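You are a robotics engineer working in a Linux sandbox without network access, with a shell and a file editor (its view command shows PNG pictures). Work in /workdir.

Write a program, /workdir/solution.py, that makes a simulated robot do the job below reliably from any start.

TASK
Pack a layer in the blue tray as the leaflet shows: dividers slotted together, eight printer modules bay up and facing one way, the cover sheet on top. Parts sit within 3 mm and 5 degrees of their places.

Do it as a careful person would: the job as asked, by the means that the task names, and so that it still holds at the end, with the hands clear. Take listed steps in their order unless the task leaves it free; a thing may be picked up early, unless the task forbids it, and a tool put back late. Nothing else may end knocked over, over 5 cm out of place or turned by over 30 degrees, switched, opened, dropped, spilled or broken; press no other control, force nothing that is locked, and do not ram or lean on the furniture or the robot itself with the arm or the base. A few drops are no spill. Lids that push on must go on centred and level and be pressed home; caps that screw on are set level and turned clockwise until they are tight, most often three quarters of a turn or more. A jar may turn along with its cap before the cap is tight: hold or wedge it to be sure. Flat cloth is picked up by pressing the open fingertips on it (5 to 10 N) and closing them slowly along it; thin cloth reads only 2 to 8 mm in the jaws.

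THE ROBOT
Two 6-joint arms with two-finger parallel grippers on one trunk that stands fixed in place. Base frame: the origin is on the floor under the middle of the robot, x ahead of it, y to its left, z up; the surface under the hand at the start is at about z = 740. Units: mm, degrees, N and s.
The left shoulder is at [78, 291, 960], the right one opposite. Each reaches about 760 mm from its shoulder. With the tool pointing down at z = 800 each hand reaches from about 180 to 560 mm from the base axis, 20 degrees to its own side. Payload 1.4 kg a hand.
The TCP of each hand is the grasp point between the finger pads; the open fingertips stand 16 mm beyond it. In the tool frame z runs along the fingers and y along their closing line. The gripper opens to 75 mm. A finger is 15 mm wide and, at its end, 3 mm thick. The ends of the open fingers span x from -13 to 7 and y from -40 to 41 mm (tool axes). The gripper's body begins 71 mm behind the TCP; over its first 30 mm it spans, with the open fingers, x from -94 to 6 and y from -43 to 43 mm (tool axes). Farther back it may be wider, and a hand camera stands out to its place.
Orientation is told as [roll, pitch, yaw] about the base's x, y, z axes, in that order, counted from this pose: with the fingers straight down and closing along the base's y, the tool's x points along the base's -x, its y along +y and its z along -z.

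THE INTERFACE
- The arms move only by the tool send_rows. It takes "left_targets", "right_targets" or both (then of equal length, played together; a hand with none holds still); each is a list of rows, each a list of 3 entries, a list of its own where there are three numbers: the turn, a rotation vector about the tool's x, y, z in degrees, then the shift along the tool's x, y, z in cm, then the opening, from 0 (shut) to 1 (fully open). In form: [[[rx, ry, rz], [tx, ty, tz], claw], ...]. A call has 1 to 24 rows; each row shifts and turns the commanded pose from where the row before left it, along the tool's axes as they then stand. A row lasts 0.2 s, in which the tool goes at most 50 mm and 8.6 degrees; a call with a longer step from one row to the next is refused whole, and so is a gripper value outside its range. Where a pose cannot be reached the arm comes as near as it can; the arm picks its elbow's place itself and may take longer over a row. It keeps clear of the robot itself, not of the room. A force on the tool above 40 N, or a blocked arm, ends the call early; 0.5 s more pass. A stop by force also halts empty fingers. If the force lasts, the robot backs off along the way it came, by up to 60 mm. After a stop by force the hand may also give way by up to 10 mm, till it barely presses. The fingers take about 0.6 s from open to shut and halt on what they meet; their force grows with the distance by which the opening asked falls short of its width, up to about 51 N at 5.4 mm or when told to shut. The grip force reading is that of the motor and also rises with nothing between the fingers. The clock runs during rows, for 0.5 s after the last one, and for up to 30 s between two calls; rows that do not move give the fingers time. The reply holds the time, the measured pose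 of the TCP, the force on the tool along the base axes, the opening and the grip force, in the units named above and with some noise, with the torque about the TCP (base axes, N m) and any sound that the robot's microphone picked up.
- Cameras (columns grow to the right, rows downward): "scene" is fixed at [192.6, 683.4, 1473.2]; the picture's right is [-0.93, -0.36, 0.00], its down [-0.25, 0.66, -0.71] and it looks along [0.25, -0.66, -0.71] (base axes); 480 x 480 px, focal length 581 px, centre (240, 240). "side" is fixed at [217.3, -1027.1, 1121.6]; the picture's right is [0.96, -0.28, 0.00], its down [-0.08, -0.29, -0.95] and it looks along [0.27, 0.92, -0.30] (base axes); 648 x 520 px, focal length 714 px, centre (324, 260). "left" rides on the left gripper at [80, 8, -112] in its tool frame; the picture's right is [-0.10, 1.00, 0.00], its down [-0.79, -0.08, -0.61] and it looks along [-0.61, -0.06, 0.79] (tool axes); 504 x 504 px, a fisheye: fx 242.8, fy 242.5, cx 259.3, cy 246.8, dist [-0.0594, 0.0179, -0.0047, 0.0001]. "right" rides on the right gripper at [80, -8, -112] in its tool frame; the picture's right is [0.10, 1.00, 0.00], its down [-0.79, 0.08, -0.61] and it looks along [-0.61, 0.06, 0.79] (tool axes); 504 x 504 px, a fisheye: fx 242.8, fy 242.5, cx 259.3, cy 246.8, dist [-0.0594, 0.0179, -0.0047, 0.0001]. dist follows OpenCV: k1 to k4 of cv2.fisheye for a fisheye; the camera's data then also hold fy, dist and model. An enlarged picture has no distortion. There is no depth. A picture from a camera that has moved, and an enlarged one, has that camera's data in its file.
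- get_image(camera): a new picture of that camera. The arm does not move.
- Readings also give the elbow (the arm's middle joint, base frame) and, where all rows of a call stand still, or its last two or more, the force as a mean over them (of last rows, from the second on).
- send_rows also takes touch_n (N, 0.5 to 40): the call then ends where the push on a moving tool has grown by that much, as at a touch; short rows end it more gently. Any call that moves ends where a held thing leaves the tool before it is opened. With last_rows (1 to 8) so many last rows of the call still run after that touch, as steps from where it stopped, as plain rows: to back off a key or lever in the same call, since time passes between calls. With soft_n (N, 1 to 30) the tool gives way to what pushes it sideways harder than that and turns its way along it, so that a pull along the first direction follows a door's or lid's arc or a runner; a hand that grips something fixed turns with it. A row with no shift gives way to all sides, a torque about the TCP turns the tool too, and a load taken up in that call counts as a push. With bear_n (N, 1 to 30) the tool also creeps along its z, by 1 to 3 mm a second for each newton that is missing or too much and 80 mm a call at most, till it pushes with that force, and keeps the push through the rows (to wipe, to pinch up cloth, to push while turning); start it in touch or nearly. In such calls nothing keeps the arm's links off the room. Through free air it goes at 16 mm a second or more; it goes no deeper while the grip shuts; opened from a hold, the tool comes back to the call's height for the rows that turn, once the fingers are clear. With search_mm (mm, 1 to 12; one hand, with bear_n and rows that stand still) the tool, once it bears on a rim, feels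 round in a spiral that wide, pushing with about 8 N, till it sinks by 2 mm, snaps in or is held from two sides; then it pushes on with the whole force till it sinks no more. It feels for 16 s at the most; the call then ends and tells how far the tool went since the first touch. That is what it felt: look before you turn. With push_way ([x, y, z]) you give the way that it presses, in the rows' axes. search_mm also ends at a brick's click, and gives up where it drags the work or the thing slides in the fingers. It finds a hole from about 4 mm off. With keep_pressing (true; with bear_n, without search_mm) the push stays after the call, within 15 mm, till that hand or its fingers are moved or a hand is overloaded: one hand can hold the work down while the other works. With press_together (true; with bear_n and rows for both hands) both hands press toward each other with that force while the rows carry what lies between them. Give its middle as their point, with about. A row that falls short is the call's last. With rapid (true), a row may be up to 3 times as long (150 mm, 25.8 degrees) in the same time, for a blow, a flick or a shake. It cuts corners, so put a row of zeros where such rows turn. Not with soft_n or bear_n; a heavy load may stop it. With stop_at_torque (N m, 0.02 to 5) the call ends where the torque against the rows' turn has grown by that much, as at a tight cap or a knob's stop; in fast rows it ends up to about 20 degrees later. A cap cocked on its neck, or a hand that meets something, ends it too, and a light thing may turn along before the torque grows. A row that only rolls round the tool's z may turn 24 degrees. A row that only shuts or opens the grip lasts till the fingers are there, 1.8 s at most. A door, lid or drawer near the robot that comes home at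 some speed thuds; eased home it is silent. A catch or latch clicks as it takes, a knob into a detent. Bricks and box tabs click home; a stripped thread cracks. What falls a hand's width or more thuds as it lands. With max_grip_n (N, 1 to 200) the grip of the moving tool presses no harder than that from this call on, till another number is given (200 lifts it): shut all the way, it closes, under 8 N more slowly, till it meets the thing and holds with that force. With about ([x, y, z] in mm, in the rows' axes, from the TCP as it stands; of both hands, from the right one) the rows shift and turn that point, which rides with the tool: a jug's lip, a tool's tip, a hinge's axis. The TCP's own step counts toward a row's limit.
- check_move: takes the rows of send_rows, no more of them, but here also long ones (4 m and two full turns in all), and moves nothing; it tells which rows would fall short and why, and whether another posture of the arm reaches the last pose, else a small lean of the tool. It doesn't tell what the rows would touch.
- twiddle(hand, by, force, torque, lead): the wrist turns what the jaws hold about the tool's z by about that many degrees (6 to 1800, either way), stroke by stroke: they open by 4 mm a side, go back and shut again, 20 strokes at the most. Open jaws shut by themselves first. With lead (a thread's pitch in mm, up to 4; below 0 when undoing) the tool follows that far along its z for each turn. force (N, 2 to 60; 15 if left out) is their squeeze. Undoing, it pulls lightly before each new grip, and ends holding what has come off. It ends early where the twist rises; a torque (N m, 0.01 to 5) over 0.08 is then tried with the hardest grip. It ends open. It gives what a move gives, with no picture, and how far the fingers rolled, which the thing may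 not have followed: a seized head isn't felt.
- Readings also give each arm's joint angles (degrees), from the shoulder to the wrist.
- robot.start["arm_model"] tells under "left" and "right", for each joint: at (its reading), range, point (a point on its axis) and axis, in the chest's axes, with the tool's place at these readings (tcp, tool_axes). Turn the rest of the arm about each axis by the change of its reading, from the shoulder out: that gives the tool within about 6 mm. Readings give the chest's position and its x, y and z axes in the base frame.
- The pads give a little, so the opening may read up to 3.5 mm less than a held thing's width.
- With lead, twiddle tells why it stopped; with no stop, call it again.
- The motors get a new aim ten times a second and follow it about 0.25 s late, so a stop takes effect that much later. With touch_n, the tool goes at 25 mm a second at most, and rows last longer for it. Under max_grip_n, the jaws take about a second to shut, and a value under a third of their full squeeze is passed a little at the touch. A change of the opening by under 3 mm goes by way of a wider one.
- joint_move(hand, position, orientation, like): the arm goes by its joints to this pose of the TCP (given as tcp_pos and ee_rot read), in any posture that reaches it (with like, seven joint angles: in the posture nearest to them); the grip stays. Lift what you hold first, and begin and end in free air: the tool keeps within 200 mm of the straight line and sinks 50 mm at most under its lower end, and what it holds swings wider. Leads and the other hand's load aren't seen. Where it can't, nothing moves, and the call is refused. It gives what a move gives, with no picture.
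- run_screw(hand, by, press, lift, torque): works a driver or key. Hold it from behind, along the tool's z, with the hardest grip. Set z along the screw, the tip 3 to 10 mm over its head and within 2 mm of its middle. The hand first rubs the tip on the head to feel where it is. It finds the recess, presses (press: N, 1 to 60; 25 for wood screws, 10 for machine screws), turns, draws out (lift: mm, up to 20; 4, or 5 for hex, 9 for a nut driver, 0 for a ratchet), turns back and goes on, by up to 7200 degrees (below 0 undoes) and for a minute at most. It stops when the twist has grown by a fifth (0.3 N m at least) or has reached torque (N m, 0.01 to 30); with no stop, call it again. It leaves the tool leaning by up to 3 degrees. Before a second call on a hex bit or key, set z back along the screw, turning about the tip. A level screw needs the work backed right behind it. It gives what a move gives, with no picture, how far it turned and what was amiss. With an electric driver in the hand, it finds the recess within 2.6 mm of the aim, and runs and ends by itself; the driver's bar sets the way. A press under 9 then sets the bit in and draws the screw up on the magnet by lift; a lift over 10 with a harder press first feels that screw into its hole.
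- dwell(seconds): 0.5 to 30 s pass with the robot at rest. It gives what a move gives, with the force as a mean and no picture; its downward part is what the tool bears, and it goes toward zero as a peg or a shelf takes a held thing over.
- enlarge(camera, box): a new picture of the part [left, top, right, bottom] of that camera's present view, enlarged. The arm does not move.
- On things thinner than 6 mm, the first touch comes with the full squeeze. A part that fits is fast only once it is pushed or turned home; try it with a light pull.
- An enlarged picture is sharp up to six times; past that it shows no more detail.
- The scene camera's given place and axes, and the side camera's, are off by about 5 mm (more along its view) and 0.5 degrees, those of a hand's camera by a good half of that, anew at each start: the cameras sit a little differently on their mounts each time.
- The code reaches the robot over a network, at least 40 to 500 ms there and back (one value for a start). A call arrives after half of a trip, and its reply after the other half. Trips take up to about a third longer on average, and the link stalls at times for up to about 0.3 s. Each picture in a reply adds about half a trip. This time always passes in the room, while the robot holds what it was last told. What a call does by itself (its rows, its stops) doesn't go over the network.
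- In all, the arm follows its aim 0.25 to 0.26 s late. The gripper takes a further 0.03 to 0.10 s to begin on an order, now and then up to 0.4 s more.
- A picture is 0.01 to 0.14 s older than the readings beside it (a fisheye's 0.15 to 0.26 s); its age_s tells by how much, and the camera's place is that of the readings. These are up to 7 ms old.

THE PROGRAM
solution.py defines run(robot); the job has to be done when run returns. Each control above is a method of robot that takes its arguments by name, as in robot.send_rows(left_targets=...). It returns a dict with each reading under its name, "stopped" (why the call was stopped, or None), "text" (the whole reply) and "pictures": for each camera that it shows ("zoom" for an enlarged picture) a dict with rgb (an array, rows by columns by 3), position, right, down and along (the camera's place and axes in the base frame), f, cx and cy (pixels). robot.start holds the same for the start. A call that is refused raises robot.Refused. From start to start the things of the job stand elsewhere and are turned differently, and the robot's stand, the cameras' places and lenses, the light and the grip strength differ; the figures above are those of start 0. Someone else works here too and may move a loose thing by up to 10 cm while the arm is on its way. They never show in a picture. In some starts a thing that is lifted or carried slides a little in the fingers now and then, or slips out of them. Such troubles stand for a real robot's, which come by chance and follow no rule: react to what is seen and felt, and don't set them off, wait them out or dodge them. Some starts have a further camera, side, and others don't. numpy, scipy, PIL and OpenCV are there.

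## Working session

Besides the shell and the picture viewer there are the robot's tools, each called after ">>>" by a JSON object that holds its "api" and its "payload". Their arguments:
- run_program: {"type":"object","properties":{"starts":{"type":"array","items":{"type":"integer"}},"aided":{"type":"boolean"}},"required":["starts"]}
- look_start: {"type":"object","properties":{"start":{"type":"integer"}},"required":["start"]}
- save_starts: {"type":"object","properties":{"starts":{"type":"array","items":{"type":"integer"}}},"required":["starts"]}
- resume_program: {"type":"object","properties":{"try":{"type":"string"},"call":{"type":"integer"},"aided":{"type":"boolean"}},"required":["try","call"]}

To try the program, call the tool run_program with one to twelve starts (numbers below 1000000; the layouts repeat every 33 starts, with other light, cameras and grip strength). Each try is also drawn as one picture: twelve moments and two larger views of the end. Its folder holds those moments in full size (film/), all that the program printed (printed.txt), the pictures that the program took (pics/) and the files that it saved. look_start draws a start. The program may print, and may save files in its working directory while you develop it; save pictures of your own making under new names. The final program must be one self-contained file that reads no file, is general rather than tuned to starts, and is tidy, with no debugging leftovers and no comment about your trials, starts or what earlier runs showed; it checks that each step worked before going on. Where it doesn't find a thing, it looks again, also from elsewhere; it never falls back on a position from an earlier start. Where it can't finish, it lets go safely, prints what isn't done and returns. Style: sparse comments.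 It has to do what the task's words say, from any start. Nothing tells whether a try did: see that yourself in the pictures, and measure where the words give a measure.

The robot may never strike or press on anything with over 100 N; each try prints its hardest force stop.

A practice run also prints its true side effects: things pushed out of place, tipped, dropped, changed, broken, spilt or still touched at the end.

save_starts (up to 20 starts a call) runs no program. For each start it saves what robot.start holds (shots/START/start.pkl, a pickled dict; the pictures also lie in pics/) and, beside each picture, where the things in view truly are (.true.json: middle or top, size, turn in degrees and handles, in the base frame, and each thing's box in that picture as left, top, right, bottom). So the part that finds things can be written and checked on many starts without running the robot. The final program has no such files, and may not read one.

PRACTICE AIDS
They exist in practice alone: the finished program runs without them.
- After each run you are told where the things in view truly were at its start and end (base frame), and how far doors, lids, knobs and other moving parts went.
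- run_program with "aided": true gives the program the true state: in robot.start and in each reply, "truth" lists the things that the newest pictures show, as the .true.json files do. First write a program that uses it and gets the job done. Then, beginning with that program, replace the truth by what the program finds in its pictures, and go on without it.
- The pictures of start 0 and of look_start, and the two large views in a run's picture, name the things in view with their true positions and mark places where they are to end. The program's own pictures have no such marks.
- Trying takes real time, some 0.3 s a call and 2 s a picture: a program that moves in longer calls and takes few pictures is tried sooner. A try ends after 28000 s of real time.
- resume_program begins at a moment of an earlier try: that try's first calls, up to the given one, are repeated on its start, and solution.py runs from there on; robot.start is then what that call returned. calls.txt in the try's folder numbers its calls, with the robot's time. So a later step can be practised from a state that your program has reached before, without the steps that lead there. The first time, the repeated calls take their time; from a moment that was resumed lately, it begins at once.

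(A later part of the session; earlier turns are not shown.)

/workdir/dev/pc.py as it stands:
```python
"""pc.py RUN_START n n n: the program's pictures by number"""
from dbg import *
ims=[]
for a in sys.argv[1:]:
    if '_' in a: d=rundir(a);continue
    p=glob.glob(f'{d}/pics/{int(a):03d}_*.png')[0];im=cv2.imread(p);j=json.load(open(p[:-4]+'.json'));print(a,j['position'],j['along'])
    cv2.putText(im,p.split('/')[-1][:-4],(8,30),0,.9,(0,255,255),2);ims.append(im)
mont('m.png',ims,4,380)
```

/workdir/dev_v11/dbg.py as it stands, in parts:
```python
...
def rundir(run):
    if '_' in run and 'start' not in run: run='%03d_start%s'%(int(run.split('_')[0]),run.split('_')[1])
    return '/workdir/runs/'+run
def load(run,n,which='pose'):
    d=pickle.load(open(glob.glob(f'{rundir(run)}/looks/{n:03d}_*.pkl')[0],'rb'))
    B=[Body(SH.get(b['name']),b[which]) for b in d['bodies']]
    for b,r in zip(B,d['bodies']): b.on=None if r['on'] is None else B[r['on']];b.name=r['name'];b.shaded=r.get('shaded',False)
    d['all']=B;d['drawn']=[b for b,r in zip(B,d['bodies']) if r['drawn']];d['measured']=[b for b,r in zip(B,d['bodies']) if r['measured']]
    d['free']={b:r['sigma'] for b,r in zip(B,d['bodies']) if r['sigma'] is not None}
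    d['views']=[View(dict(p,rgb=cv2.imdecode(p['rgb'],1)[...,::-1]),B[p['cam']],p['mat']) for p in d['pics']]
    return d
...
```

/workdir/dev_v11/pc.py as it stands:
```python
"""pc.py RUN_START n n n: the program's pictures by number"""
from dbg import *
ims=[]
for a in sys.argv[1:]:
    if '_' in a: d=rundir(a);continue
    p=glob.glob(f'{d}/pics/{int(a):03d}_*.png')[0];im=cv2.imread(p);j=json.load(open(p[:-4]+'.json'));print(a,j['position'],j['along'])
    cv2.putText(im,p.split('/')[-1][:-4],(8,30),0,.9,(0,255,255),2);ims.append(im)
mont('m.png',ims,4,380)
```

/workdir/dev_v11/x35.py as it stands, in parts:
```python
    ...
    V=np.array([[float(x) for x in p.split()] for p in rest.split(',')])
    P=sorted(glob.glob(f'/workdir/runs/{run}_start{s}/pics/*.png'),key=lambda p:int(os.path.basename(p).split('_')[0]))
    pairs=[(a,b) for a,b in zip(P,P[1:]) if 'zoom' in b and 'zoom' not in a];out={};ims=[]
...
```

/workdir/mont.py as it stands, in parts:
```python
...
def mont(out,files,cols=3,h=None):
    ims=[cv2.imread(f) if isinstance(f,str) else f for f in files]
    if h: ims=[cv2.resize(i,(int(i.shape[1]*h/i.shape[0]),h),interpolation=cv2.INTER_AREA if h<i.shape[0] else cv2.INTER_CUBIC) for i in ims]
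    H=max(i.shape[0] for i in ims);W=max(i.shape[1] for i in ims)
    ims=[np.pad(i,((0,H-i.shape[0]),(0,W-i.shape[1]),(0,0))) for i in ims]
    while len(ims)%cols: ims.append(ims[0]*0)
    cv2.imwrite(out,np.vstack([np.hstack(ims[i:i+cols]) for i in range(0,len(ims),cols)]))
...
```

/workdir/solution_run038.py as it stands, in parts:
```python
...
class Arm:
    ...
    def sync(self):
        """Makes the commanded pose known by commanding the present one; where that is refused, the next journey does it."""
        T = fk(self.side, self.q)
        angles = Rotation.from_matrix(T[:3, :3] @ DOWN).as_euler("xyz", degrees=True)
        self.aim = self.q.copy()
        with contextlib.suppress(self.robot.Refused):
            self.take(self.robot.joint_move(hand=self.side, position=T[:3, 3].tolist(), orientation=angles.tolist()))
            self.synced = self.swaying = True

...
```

View /workdir/m.png

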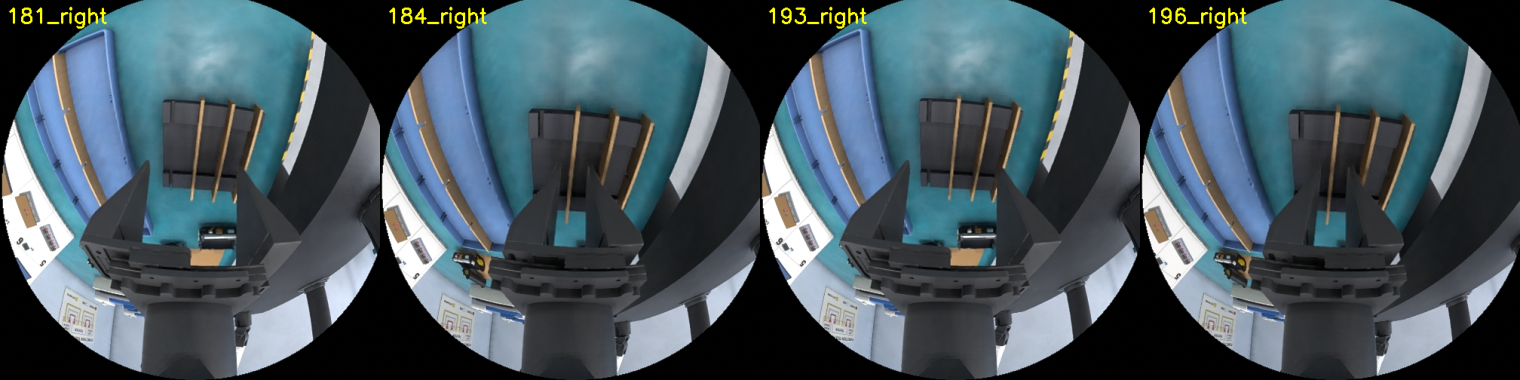

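```bash
cd /workdir; cat dev/log.py; cat dev/eyes.py
```

```text
import pickle, os, time as _time
import numpy as np, cv2
np.set_printoptions(precision=2, suppress=True, linewidth=200)
_DEV = dict(n=0, robot=None, calls=0, clock=0, t0=_time.time(), truth=None, cap=2300, troubles=[])
def note(*a):
    with open('log.txt', 'a') as f:
        print('[%d %.0f]' % (_DEV['calls'], _DEV['clock']), *[round(x, 2) if isinstance(x, float) else x for x in a], file=f)
class Spy:
    def __init__(s, r): s._r = r; _DEV['start'] = r.start; s.start = r.start; s.Refused = r.Refused; _DEV['truth'] = r.start.get('truth')
    def __getattr__(s, k):
        f = getattr(s._r, k)
        def call(**a):
            if _DEV['clock'] > _DEV['cap'] or _time.time() - _DEV['t0'] > _DEV['cap'] * 2.1: raise RuntimeError('dev cap')
            _DEV['calls'] += 1
            r = forced(f, a) if k == 'send_rows' and _DROPS else f(**a); _DEV['clock'] = r.get('clock', _DEV['clock'])
            if r.get('truth'): _DEV['truth'] = r['truth']
            if 'sound' in r.get('text', '').lower() or 'thud' in r.get('text', '') : note('SOUND', [l for l in r['text'].splitlines() if 'sound' in l.lower() or 'thud' in l])
            return r
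        return call
_DROPS = {}
def forced(f, a):
    """practice only: lets go of what is carried, to try the recovery"""
    job = _DEV.get('job'); (key, rows), = a.items(); arm = job and getattr(job, key[:-8])
    if not arm or not arm.held: return f(**a)
    rng = _DEV.setdefault('rng', np.random.default_rng(int(abs(_DEV['start']['left_tcp_pos'][0] * 1000 + _DEV['start']['right_tcp_pos'][1] * 77))))
    if _DEV.get('grasp') is not arm.taken_at:
        name = NAMES[id(arm.held.shape)]; p, most, span = _DROPS.get(name, (0, 0, (0, 1))); done = _DEV.setdefault('dropped', {})
        _DEV['grasp'] = arm.taken_at; _DEV['drop'] = _DEV['clock'] + rng.uniform(*span) if rng.random() < p and done.get(name, 0) < most else 1e9
    k = max(int((_DEV['drop'] - _DEV['clock']) / 0.2), 0)
    if k < 1e6 and arm.held.shape is MODULE and _DROPS.get('over_tray'):
        T, over = arm.pose, []
        for i, r in enumerate(rows):
            T = T @ frame(np.array(r[1]) * 10, turn(r[0])); x, y, z = apply(inv(job.tray.pose) @ T, arm.held.pose[:3, 3])
            if abs(x) < 185 and abs(y) < 90 and z > 60: over.append(i)
        k = max(over[rng.integers(min(len(over), 4))] - 1, 0) if over else 1e9
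    if k >= len(rows): return f(**a)
    name = NAMES[id(arm.held.shape)]; _DEV['dropped'][name] = _DEV['dropped'].get(name, 0) + 1; _DEV['drop'] = 1e9; still = [[0, 0, 0], [0, 0, 0]]
    f(**{key: rows[:k] + [r[:2] + [(arm.width + 14) / 75] for r in (rows[k:] + [still, still])[:3]]})
    r = dict(f(**{key: [still + [0.0]]})); _DEV['calls'] += 1; r['stopped'] = 'forced drop'; r['text'] = 'forced drop'
    note('FORCED', name, arm.side, arm.pose[:3, 3]); return r
def keep(tag, views, bodies, before, free, measured, radii, **state):
    os.makedirs('looks', exist_ok=True); _DEV['n'] += 1
    allb = []
    for b in list(bodies) + [v.camera for v in views] + list(free):
        for c in b.lineage():
            if c not in allb: allb.append(c)
    pics = [dict(v.pic, cam=allb.index(v.camera), mat=v.mat, rgb=cv2.imencode('.jpg', np.asarray(v.pic['rgb'])[..., ::-1], [1, 98, cv2.IMWRITE_JPEG_SAMPLING_FACTOR, cv2.IMWRITE_JPEG_SAMPLING_FACTOR_444])[1]) for v in views]
    B = [dict(name=NAMES.get(id(b.shape)), pose=b.pose, before=before.get(b, b.pose), on=allb.index(b.on) if b.on else None, sigma=free.get(b), measured=b in measured, shaded=b.shaded, drawn=b in bodies) for b in allb]
    pickle.dump(dict(tag=tag, pics=pics, bodies=B, radii=radii, truth=_DEV['truth'], call=_DEV['calls'], **state), open('looks/%03d_%s.pkl' % (_DEV['n'], tag), 'wb'))
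    return _DEV['n']
def trace(*a):
    with open('moves.pkl', 'ab') as f: pickle.dump(a, f)
def truths(name): return [t for t in _DEV['truth'] or [] if name in t['name']]
def _T(t): return frame(t['centre'], rz(t['yaw']))
def versus(b, name):
    ts = truths(name)
    if not ts: return ''
    W = b.world; t = min(ts, key=lambda t: np.linalg.norm(W[:3, 3] - t['centre']))
    return 'vs truth %s yaw %.1f tilt %s' % (W[:3, 3] - t['centre'], (yaw_of(W) - t['yaw'] + 90) % 180 - 90, t['tilt'])
def in_tray(name):
    tr = truths('layer tray')
    if not tr: return ''
    T = frame(np.subtract(tr[0]['centre'], [0, 0, 11]), rz(tr[0]['yaw'] % 180 - 180))
    return ' '.join('%s/%d/%d' % (apply(inv(T), t['centre']).round(0), wrap(t['yaw'] - yaw_of(T)), t['tilt']) for t in truths(name) if np.all(np.abs(apply(inv(T), t['centre'])[:2]) < (175, 80)))
def dev_trouble(r): _DEV['troubles'].append(r)
def dev_end():
    tr = truths('layer tray'); txt = ''
    if tr:
        y0 = tr[0]['yaw'] % 180 - 180; ds = [t for t in truths('divider') if np.linalg.norm(np.subtract(t['centre'], tr[0]['centre'])) < 90]
        y0 += np.clip(np.mean([0] + [(t['yaw'] - y0 + 45) % 90 - 45 for t in ds]), -0.5, 0.5)
        T = frame(np.subtract(tr[0]['centre'], [0, 0, 11]), rz(y0))
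        for name, places in (('divider', SEATS), ('printer', [frame([0, 0.4, 0]) @ c for c in CELLS]), ('cover sheet', [COVER_SEAT])):
            e = [min(np.linalg.norm(apply(inv(T), t['centre']) - P[:3, 3]) for P in places) for t in truths(name)]
            txt += ' %s %s' % (name[0].upper(), np.array([x for x in e if x < 40]).round(1))
    print('t %d wall %d troubles %d' % (_DEV['clock'], _time.time() - _DEV['t0'], len(_DEV['troubles'])), txt)
_STATE = None
def save_state(job, i):
    table = []; ids = {}
    def enc(o):
        if isinstance(o, Shape): return ('@shape', NAMES[id(o)])
        if o is job.robot: return ('@robot',)
        if isinstance(o, View): return ('@view', o.mat)
        if isinstance(o, (Body, Arm, Scene, Floor)):
            if id(o) not in ids:
                ids[id(o)] = k = len(table); table.append(None)
                table[k] = (type(o).__name__, {a: enc(v) for a, v in vars(o).items() if a != 'reply'})
            return ('@obj', ids[id(o)])
        if isinstance(o, set): return ('@set', [enc(v) for v in o])
        if isinstance(o, (list, tuple)): return [enc(v) for v in o]
        if isinstance(o, dict): return {k: enc(v) for k, v in o.items()}
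        return o
    enc(job); os.makedirs('states', exist_ok=True)
    import zlib
    lens = {a.side: {k: v for k, v in a.lens.pic.items() if k != 'rgb'} for a in job.arms}
    open('states/%02d_call%d.z' % (i, _DEV['calls']), 'wb').write(zlib.compress(pickle.dumps((i, table, lens))))
def load_state(robot):
    import zlib, base64
    i, table, lens = pickle.loads(zlib.decompress(base64.b64decode(_STATE)))
    objs = [object.__new__(globals()[n]) for n, _ in table]
    shapes = {v: next(o for o in list(globals().values()) + list(FINGERS.values()) if id(o) == k) for k, v in NAMES.items()}
    def dec(o):
        if isinstance(o, tuple) and o[0] == '@set': return {dec(v) for v in o[1]}
        if isinstance(o, tuple): return shapes[o[1]] if o[0] == '@shape' else robot if o[0] == '@robot' else o[1] if o[0] == '@view' else objs[o[1]]
        if isinstance(o, list): return [dec(v) for v in o]
        if isinstance(o, dict): return {k: dec(v) for k, v in o.items()}
        return o
    for o, (_, d) in zip(objs, table): vars(o).update({k: dec(v) for k, v in d.items()})
    for a in objs[0].arms: a.lens = View(dict(lens[a.side], rgb=np.zeros((504, 504, 3))), a.camera, a.lens)
    return objs[0], i
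def dev_begin(robot):
    job, i = load_state(robot) if _STATE else (Job(robot), 0)
    _DEV['job'] = job
    return job, i
def dev_crash():
    import traceback; note(traceback.format_exc()); print('CRASH', traceback.format_exc()[-300:])
def dev_skip(job, i): return False

def dev_tag():
    import sys
    f = sys._getframe(1)
    while f.f_code.co_name in ('study', 'choose', 'watch_divider'): f = f.f_back
    return f.f_code.co_name
from find import *  # dev

HAND_SIGMA = (1.5, 1.5, 2.0, 0.4, 0.4, 0.3)
WATCHER_SIGMA = (6, 6, 6, 1.5, 1.5, 1.5)
WIDE, NEAR, FINE = (20, 14, 9, 5, 3, 1.8, 1.2), (8, 5, 3, 1.8, 1.2), (3, 1.8, 1.2, 1.2)
TIPS = frame([0, 0, 16])


def flat(shift, yaw):
    """The sigma of a thing that may only slide on the table."""
    return shift, shift, 0, 0, 0, yaw


def facing(T, like):
    """T, turned by half a turn if that brings its y axis nearer to a direction."""
    return T @ frame(R=rz(180 * (T[:2, 1] @ like[:2] < 0)))


def pinch(tip, yaw=0.0, tilt=0.0, lean=0.0):
    """The tool frame that puts the fingertips at a point."""
    return pointing(tip, yaw, tilt, lean) @ inv(TIPS)


def comfort(arm, *poses):
    """How far the arm stays from its limits at these tool poses; below zero out of reach."""
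    room = 90.0
    for T in poses:
        q = arm.joints(T)
        if q is None:
            return -9.0
        room = min(room, margin(q), (q[2] - Q_LOW[2]) / 3, body_gap(arm.side, q))
    return room


class Scene:
    """The arms, and what is known of the things on the table."""

    def __init__(self, robot):
        self.robot, self.floor = robot, Floor()
        self.left, self.right = self.arms = Arm(robot, "left", self.floor), Arm(robot, "right", self.floor)
        self.left.partner, self.right.partner = self.right, self.left
        self.things, self.stand, self.tray = [], Body(STAND, np.eye(4)), None

    def study(self, views, free, radii=NEAR):
        """Fits the free bodies (body: sigma) to the views; these may be hands, whose local correction then follows."""
        parts = [b for arm in self.arms for b in [arm.hand] + arm.fingers]
        measured = [b for b in free if b not in parts]
        measured += [b for b in self.things if b.on in measured and b not in free and (b.shape in (LONG, SHORT) or b.shaded)]
        bodies = self.things + parts + [self.stand] + [b for b in measured if b not in self.things]
        before, tag = {b: b.pose.copy() for b in free}, dev_tag()  # dev
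        fit(views, bodies, measured, {b: np.array(sigma, float) for b, sigma in free.items()}, radii)
        for arm in self.arms:
            arm.settle()
        n = keep(tag, views, bodies, before, {b: np.array(s, float) for b, s in free.items()}, measured, radii, q=[a.q for a in self.arms], width=[a.width for a in self.arms])  # dev
        note(f"look {n} {tag}", *[f"\n      {NAMES[id(b.shape)]} {b.shares}/{b.seen} moved {untwist(inv(before[b]) @ b.pose)} sd {np.sqrt(np.diag(b.cov))}" for b in free])  # dev

    def credible(self, view, body):
        """Whether a fit can count: a module's bay must be dark, and the tray in which it lies must fit too."""
        if body.shape is not MODULE or body in (self.left.held, self.right.held):
            return body.seen > 25
        bay = apply(body.world, [0, -6, 8])
        dark = overhead(view, [], bay, 15, bay[2], 3.0)[0]["dark"].mean()
        note("      bay", dark) if dark < 0.8 else None  # dev
        return body.seen > 25 and (dark > 0.7 if body.on is None else dark > 0.55 and self.tray.score > 0.55)

    def choose(self, views, body, guesses, free, radii, least, enough=0.0):
        """Fits from guesses of a body's pose, and keeps the best result if it scores at least so much."""
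        before = best = {b: (b.pose, b.shares) for b in free}
        for guess in guesses:
            for b in free:
                b.pose = guess if b is body else before[b][0]
            self.study(views, free, radii)
            if body.score > least and self.credible(views[-1], body):
                least, best = body.score, {b: (b.pose, b.shares) for b in free}
                if body.score > enough:
                    break
        for b in free:
            b.pose, b.shares = best[b]
        for arm in self.arms:
            arm.settle()
        return best is not before

    def search(self, arm, view, shape, top, centre, reach, count=1):
        return locate(view, arm.riders, shape, top, centre, reach, count)

    def relocate(self, arm, body, top, sigma=HAND_SIGMA, least=0.48):
        """Finds a thing that stands level where it was, or near there, in a new picture; tells whether it did."""
        view = arm.picture()

        def guesses():
            yield body.pose
            for _, T in self.search(arm, view, body.shape, top, body.pose[:2, 3], 150, 2):
                yield facing(T, body.pose[:2, 1])
        return self.choose([view], body, guesses(), {body: flat(10, 3), arm.hand: sigma}, WIDE, least, 0.72)

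    def look_for(self, arm, body, top, name):
        for shift, azimuth, distance, elevation in ((0, None, 300, 70), (70, 150, 380, 60), (-70, 210, 380, 60)):
            self.vantage(arm, body.pose[:3, 3] + [0, shift, 0], distance, elevation, azimuth)
            if self.relocate(arm, body, top, least=0.55):
                return
        raise Trouble(f"the {name} was not found")

    def vantage(self, arm, target, distance, elevation, azimuth=None, beside=None):
        """Brings the camera to look at a point, as nearly from the given side as it can, beside postures of the other arm."""
        if azimuth is None:
            away = root(arm.side) - target
            azimuth = math.degrees(math.atan2(away[1], away[0]))
        options = itertools.product((0, -30, 40, 80, 130, 200), (0, -8, 8, -16, 16, -30), (0, -10, 10, -20, 20, -35, 35, -50, 50))
        weights = np.array([0.25, 1, 0.5] if beside is None else [0.08, 1, 1])
        for dd, de, da in sorted(options, key=lambda o: np.linalg.norm(o * weights)):
            eye = target + rz(azimuth + da) @ ry(-elevation - de) @ [distance + dd, 0, 0]
            T = pointing(eye, azimuth + da + 180, 66 - elevation - de) @ frame(-arm.camera.pose[:3, 3])
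            q = arm.joints(T, 7, 16)
            if q is not None and q[2] > 30 and arm.lowest(T) > CLEAR and (beside is None or arm.partner.gap(beside, q) > ARMS_APART + 25):
                note("vantage", arm.side, distance + dd, elevation + de, azimuth + da)  # dev
                return arm.travel(T, beside is None)
        raise Trouble(f"the {arm.side} arm finds no place to look from")

    def overlook(self, points):
        """Brings a free hand's camera as steeply over points in the tray as it can get; returns its arm."""
        rng, best = np.random.default_rng(1), (np.inf, None, None)
        for arm in [arm for arm in self.arms if arm.held is None] * 4000:
            elevation, distance = rng.uniform(40, 80), rng.uniform(180, 280)
            eye = points.mean(0) + rz(rng.uniform(110, 250)) @ ry(-elevation) @ [distance, 0, 0]
            T = pointing(eye, rng.uniform(-130, 130), rng.uniform(-5, 40), rng.uniform(-20, 20)) @ frame(-arm.camera.pose[:3, 3])
            q = ik(arm.side, T)
            if margin(q) > 10 and q[2] > 36 and arm.sees(T, points, 70).all() and body_gap(arm.side, q) > 25:
                cost = abs(70 - elevation) + 0.05 * distance + 0.06 * np.abs(q - arm.q).max()
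                if cost < best[0] and arm.lowest(T) > CLEAR and apply(inv(self.tray.pose), arm.hull(T))[:, 1].max() < 190:
                    best = cost, arm, T
                    chosen = elevation, distance, q  # dev
        _, arm, T = best
        if arm is None:
            raise Trouble("the tray cannot be seen from above")
        note("overlook", arm.side, *chosen)  # dev
        arm.travel(T)
        return arm

    def sight_fingers(self, arm):
        """Finds where the camera sits relative to the fingers."""
        arm.picture()
        view = arm.picture(apply(arm.pose, box((-6, 6), (-44, 44), (-15, 16))))
        fit([view], arm.fingers, arm.fingers, {arm.camera: np.array([3, 3, 3, 0.3, 0.3, 0.3])}, (6, 4, 2.5, 1.5, 0.8, 0.6))
        note("fingers", arm.side, untwist(inv(MOUNTS[arm.side]) @ arm.camera.pose), [f.shares for f in arm.fingers])  # dev

    def viewpoints(self, arm, count):
        """Widely different tool poses from which the arm sees the tray."""
        rng, options = np.random.default_rng(1), []
        x, y = self.tray.pose[:2, 3]
        corners = apply(self.tray.pose, box((-165, 0, 165), (-71, 71), (22,)))
        for _ in range(4000):
            place = [rng.uniform(250, x), y + rng.uniform(-200, 420), rng.uniform(850, 950)]
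            T = pointing(place, rng.uniform(-130, 130), rng.uniform(-5, 35), rng.uniform(-25, 25))
            q = ik(arm.side, T)
            if margin(q) > 10 and q[2] > 34 and abs(q[0]) < 62 and body_gap(arm.side, q) > 25:
                clear = arm.sees(T, corners, 25) & (np.linalg.norm(corners - apply(T, arm.camera.pose[:3, 3]), axis=1) < 530)
                if clear.sum() >= 5:
                    options.append(q)
        chosen, scale = [arm.q], np.array([1.5, 1, 1, 1, 1, 0.35])
        while options and len(chosen) <= count:
            gaps = [min(np.linalg.norm((q - c) * scale) for c in chosen) for q in options]
            chosen.append(options.pop(int(np.argmax(gaps))))
        tour = [chosen.pop(0)]
        while chosen:
            tour.append(chosen.pop(int(np.argmin([np.abs(q - tour[-1]).max() for q in chosen]))))
        return [fk(arm.side, q) for q in tour[1:]]

    def sight_tray(self, arm, centre, reach):
        """The empty tray as the arm sees it from where it stands; None if unseen."""
        view = arm.picture()
        merit, T = self.search(arm, view, TRAY, TABLE + 22, centre, reach)[0]
        tray = Body(TRAY, facing(T, [1, 0]))
        self.study([view], {tray: (20, 20, 15, 4, 4, 5)}, WIDE)
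        return tray if merit > 0.5 and tray.score > 0.52 and tray.seen > 100 else None

    def calibrate_arms(self):
        """Finds the tray, and fits both arms' models to its looks from many postures."""
        sightings = []
        for arm in self.arms:
            arm.sync()
        for arm, first in ((self.right, pointing([370, -190, 960], 0, 25)), (self.left, pointing([380, 120, 960], -40, 20))):
            arm.partner.park(False)
            arm.travel(first)
            self.sight_fingers(arm)
            for shift in ((0, 0), (60, 70), (0, -90), (-40, 90)):
                if self.tray is None:
                    arm.travel(frame([*shift, 0]) @ first)
                    self.tray = self.sight_tray(arm, (500, -180), 270)
            if self.tray is None:
                raise Trouble("the tray was not found")
            self.tray.pose = level(self.tray.pose, TABLE)
            for T in self.viewpoints(arm, 7):
                arm.travel(T)
                tray = self.sight_tray(arm, self.tray.pose[:2, 3], 130)
                if tray:
                    sightings.append((arm, arm.q, arm.play, inv(arm.pose) @ tray.pose, tray.cov))
                    calibrate(sightings, self.arms, self.tray)
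                    arm.correct(np.eye(4))
            note("calibrated", arm.side, _DEV["misses"], "\n", arm.model, self.tray.pose[:3, 3], yaw_of(self.tray.pose))  # dev
        self.things.append(self.tray)
```

```bash
cd /workdir; ls runs/038_start419/pics | grep png | sort -n | awk -F_ '$1>=205&&$1<=300' | tr '\n' ' '; L=$(ls runs/038_start419/pics | grep png | sort -n | awk -F_ '$1>=225&&$1<=262{print $1}' | head -20); python dev/pc.py 38_419 $L
```

```text
207_left.png 208_zoom.png 209_right.png 210_zoom.png 213_right.png 214_zoom.png 217_right.png 218_zoom.png 220_right.png 221_zoom.png 223_right.png 224_zoom.png 227_right.png 228_zoom.png 230_right.png 231_zoom.png 233_right.png 234_zoom.png 236_right.png 237_zoom.png 240_right.png 241_zoom.png 250_right.png 253_right.png 260_right.png 262_left.png 263_zoom.png 264_right.png 265_zoom.png 268_right.png 269_zoom.png 271_right.png 272_zoom.png 275_right.png 276_zoom.png 278_right.png 279_zoom.png 281_right.png 282_zoom.png 286_right.png 287_zoom.png 289_right.png 290_zoom.png 292_right.png 293_zoom.png 295_right.png 296_zoom.png 298_right.png 299_zoom.png 227 [377.9, -266.1, 885.3] [0.7255, 0.2246, -0.6505]
228 [320.5, 91.8, 1040.5] [0.385, -0.8297, -0.4042]
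230 [376.4, -265.7, 874.7] [0.708, 0.2199, -0.6711]
231 [320.6, 91.8, 1040.6] [0.385, -0.8297, -0.4041]
233 [374.6, -266.0, 873.8] [0.7165, 0.2221, -0.6613]
234 [320.6, 91.8, 1040.6] [0.3851, -0.8298, -0.404]
236 [375.6, -266.1, 867.3] [0.7125, 0.2211, -0.6659]
237 [320.6, 91.7, 1040.6] [0.3851, -0.8298, -0.4039]
240 [383.5, -265.2, 869.6] [0.6694, 0.2153, -0.7109]
241 [320.6, 91.7, 1040.6] [0.3851, -0.8298, -0.4038]
250 [235.1, -305.5, 928.3] [0.0171, 0.7283, -0.685]
253 [231.9, -305.8, 883.7] [0.0238, 0.7259, -0.6874]
260 [348.9, -108.5, 905.6] [0.6619, 0.2108, -0.7194]
262 [284.4, 249.4, 1041.7] [0.3859, -0.8259, -0.4112]
```

View /workdir/m.png

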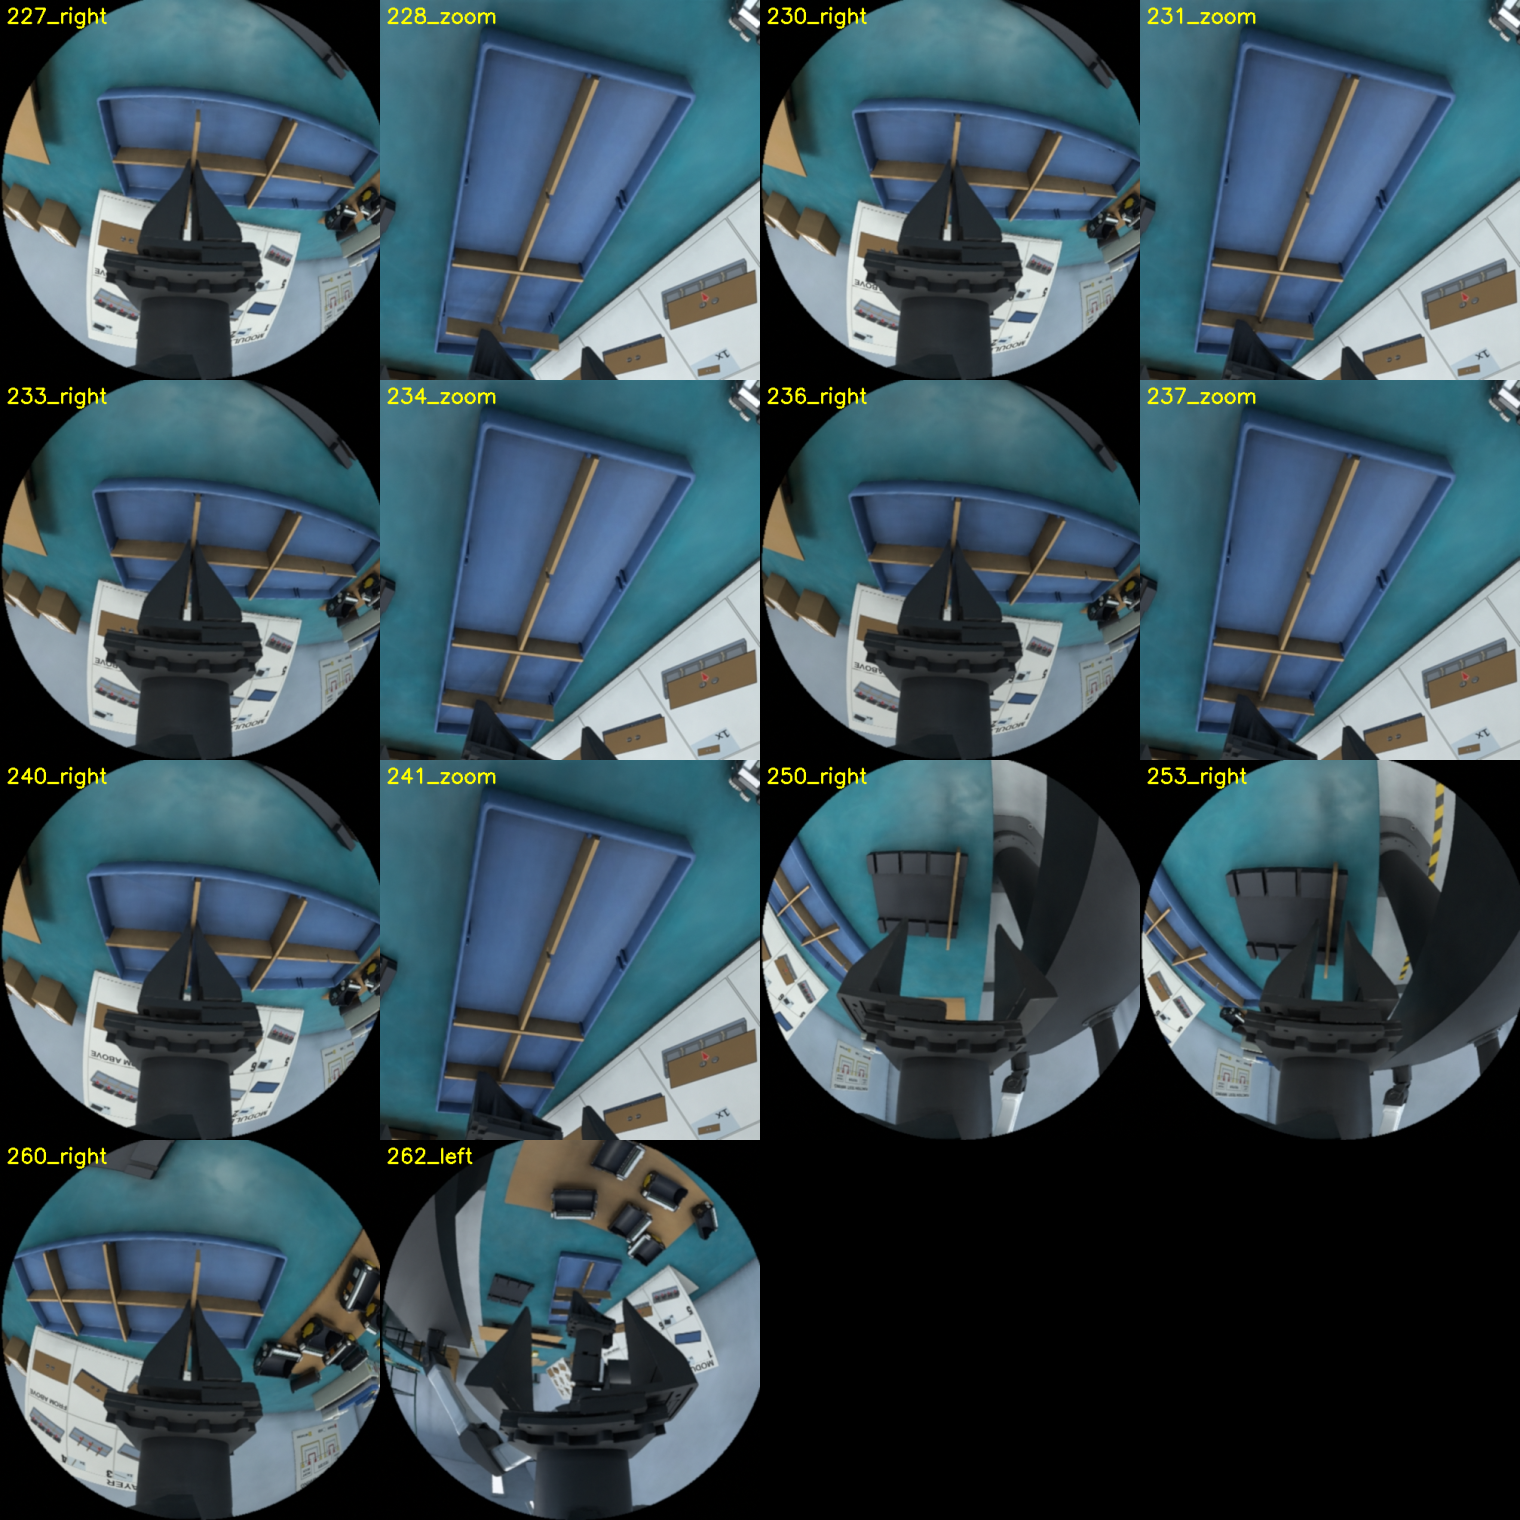

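```bash
cd /workdir; cat > dev/pz.py <<'E'
from dbg import *
d=rundir(sys.argv[1]);a,b=int(sys.argv[2]),int(sys.argv[3]);ims=[]
for p in sorted(glob.glob(d+'/pics/*.png'),key=lambda p:int(p.split('/')[-1].split('_')[0])):
    n=int(p.split('/')[-1].split('_')[0])
    if not a<=n<=b: continue
    im=cv2.imread(p);j=json.load(open(p[:-4]+'.json'));print(n,j['position'],j['along'],im.shape)
    if 'right' in p: im=im[90:290,160:360]
    else:
        h,w=im.shape[:2];im=im[int(h*.2):int(h*.8),int(w*.2):int(w*.85)]
    im=cv2.resize(im,(500,500),interpolation=cv2.INTER_CUBIC);im=(255*(im/255)**.75).astype(np.uint8)
    cv2.putText(im,str(n),(8,30),0,.9,(0,255,255),2);ims.append(im)
mont('m.png',ims,4,420)
E
python dev/pz.py 38_419 264 293
```

```text
264 [349.0, -108.4, 905.7] [0.6623, 0.211, -0.7189] (504, 504, 3)
265 [284.4, 249.4, 1041.7] [0.3859, -0.8259, -0.4111] (504, 504, 3)
268 [343.4, -107.6, 886.5] [0.7134, 0.2147, -0.6671] (504, 504, 3)
269 [284.4, 249.4, 1041.7] [0.386, -0.8259, -0.411] (504, 504, 3)
271 [342.8, -108.0, 879.3] [0.7043, 0.2086, -0.6787] (504, 504, 3)
272 [284.5, 249.4, 1041.8] [0.386, -0.826, -0.4109] (504, 504, 3)
275 [343.7, -107.6, 872.5] [0.7012, 0.2058, -0.6826] (504, 504, 3)
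276 [284.5, 249.4, 1041.8] [0.3861, -0.826, -0.4107] (504, 504, 3)
278 [350.3, -106.9, 870.2] [0.6645, 0.2027, -0.7193] (504, 504, 3)
279 [284.6, 249.3, 1041.9] [0.3861, -0.8261, -0.4105] (504, 504, 3)
281 [350.9, -105.9, 896.4] [0.6692, 0.2067, -0.7138] (504, 504, 3)
282 [284.7, 249.3, 1041.9] [0.3861, -0.8262, -0.4104] (504, 504, 3)
286 [345.0, -106.6, 887.9] [0.7121, 0.2065, -0.671] (504, 504, 3)
287 [284.7, 249.3, 1042.0] [0.3862, -0.8262, -0.4103] (504, 504, 3)
289 [343.8, -107.0, 879.7] [0.7008, 0.201, -0.6846] (504, 504, 3)
290 [284.8, 249.3, 1042.0] [0.3862, -0.8262, -0.4102] (504, 504, 3)
292 [343.6, -107.1, 881.0] [0.6996, 0.2058, -0.6842] (504, 504, 3)
293 [284.8, 249.3, 1042.0] [0.3862, -0.8262, -0.4102] (504, 504, 3)
```

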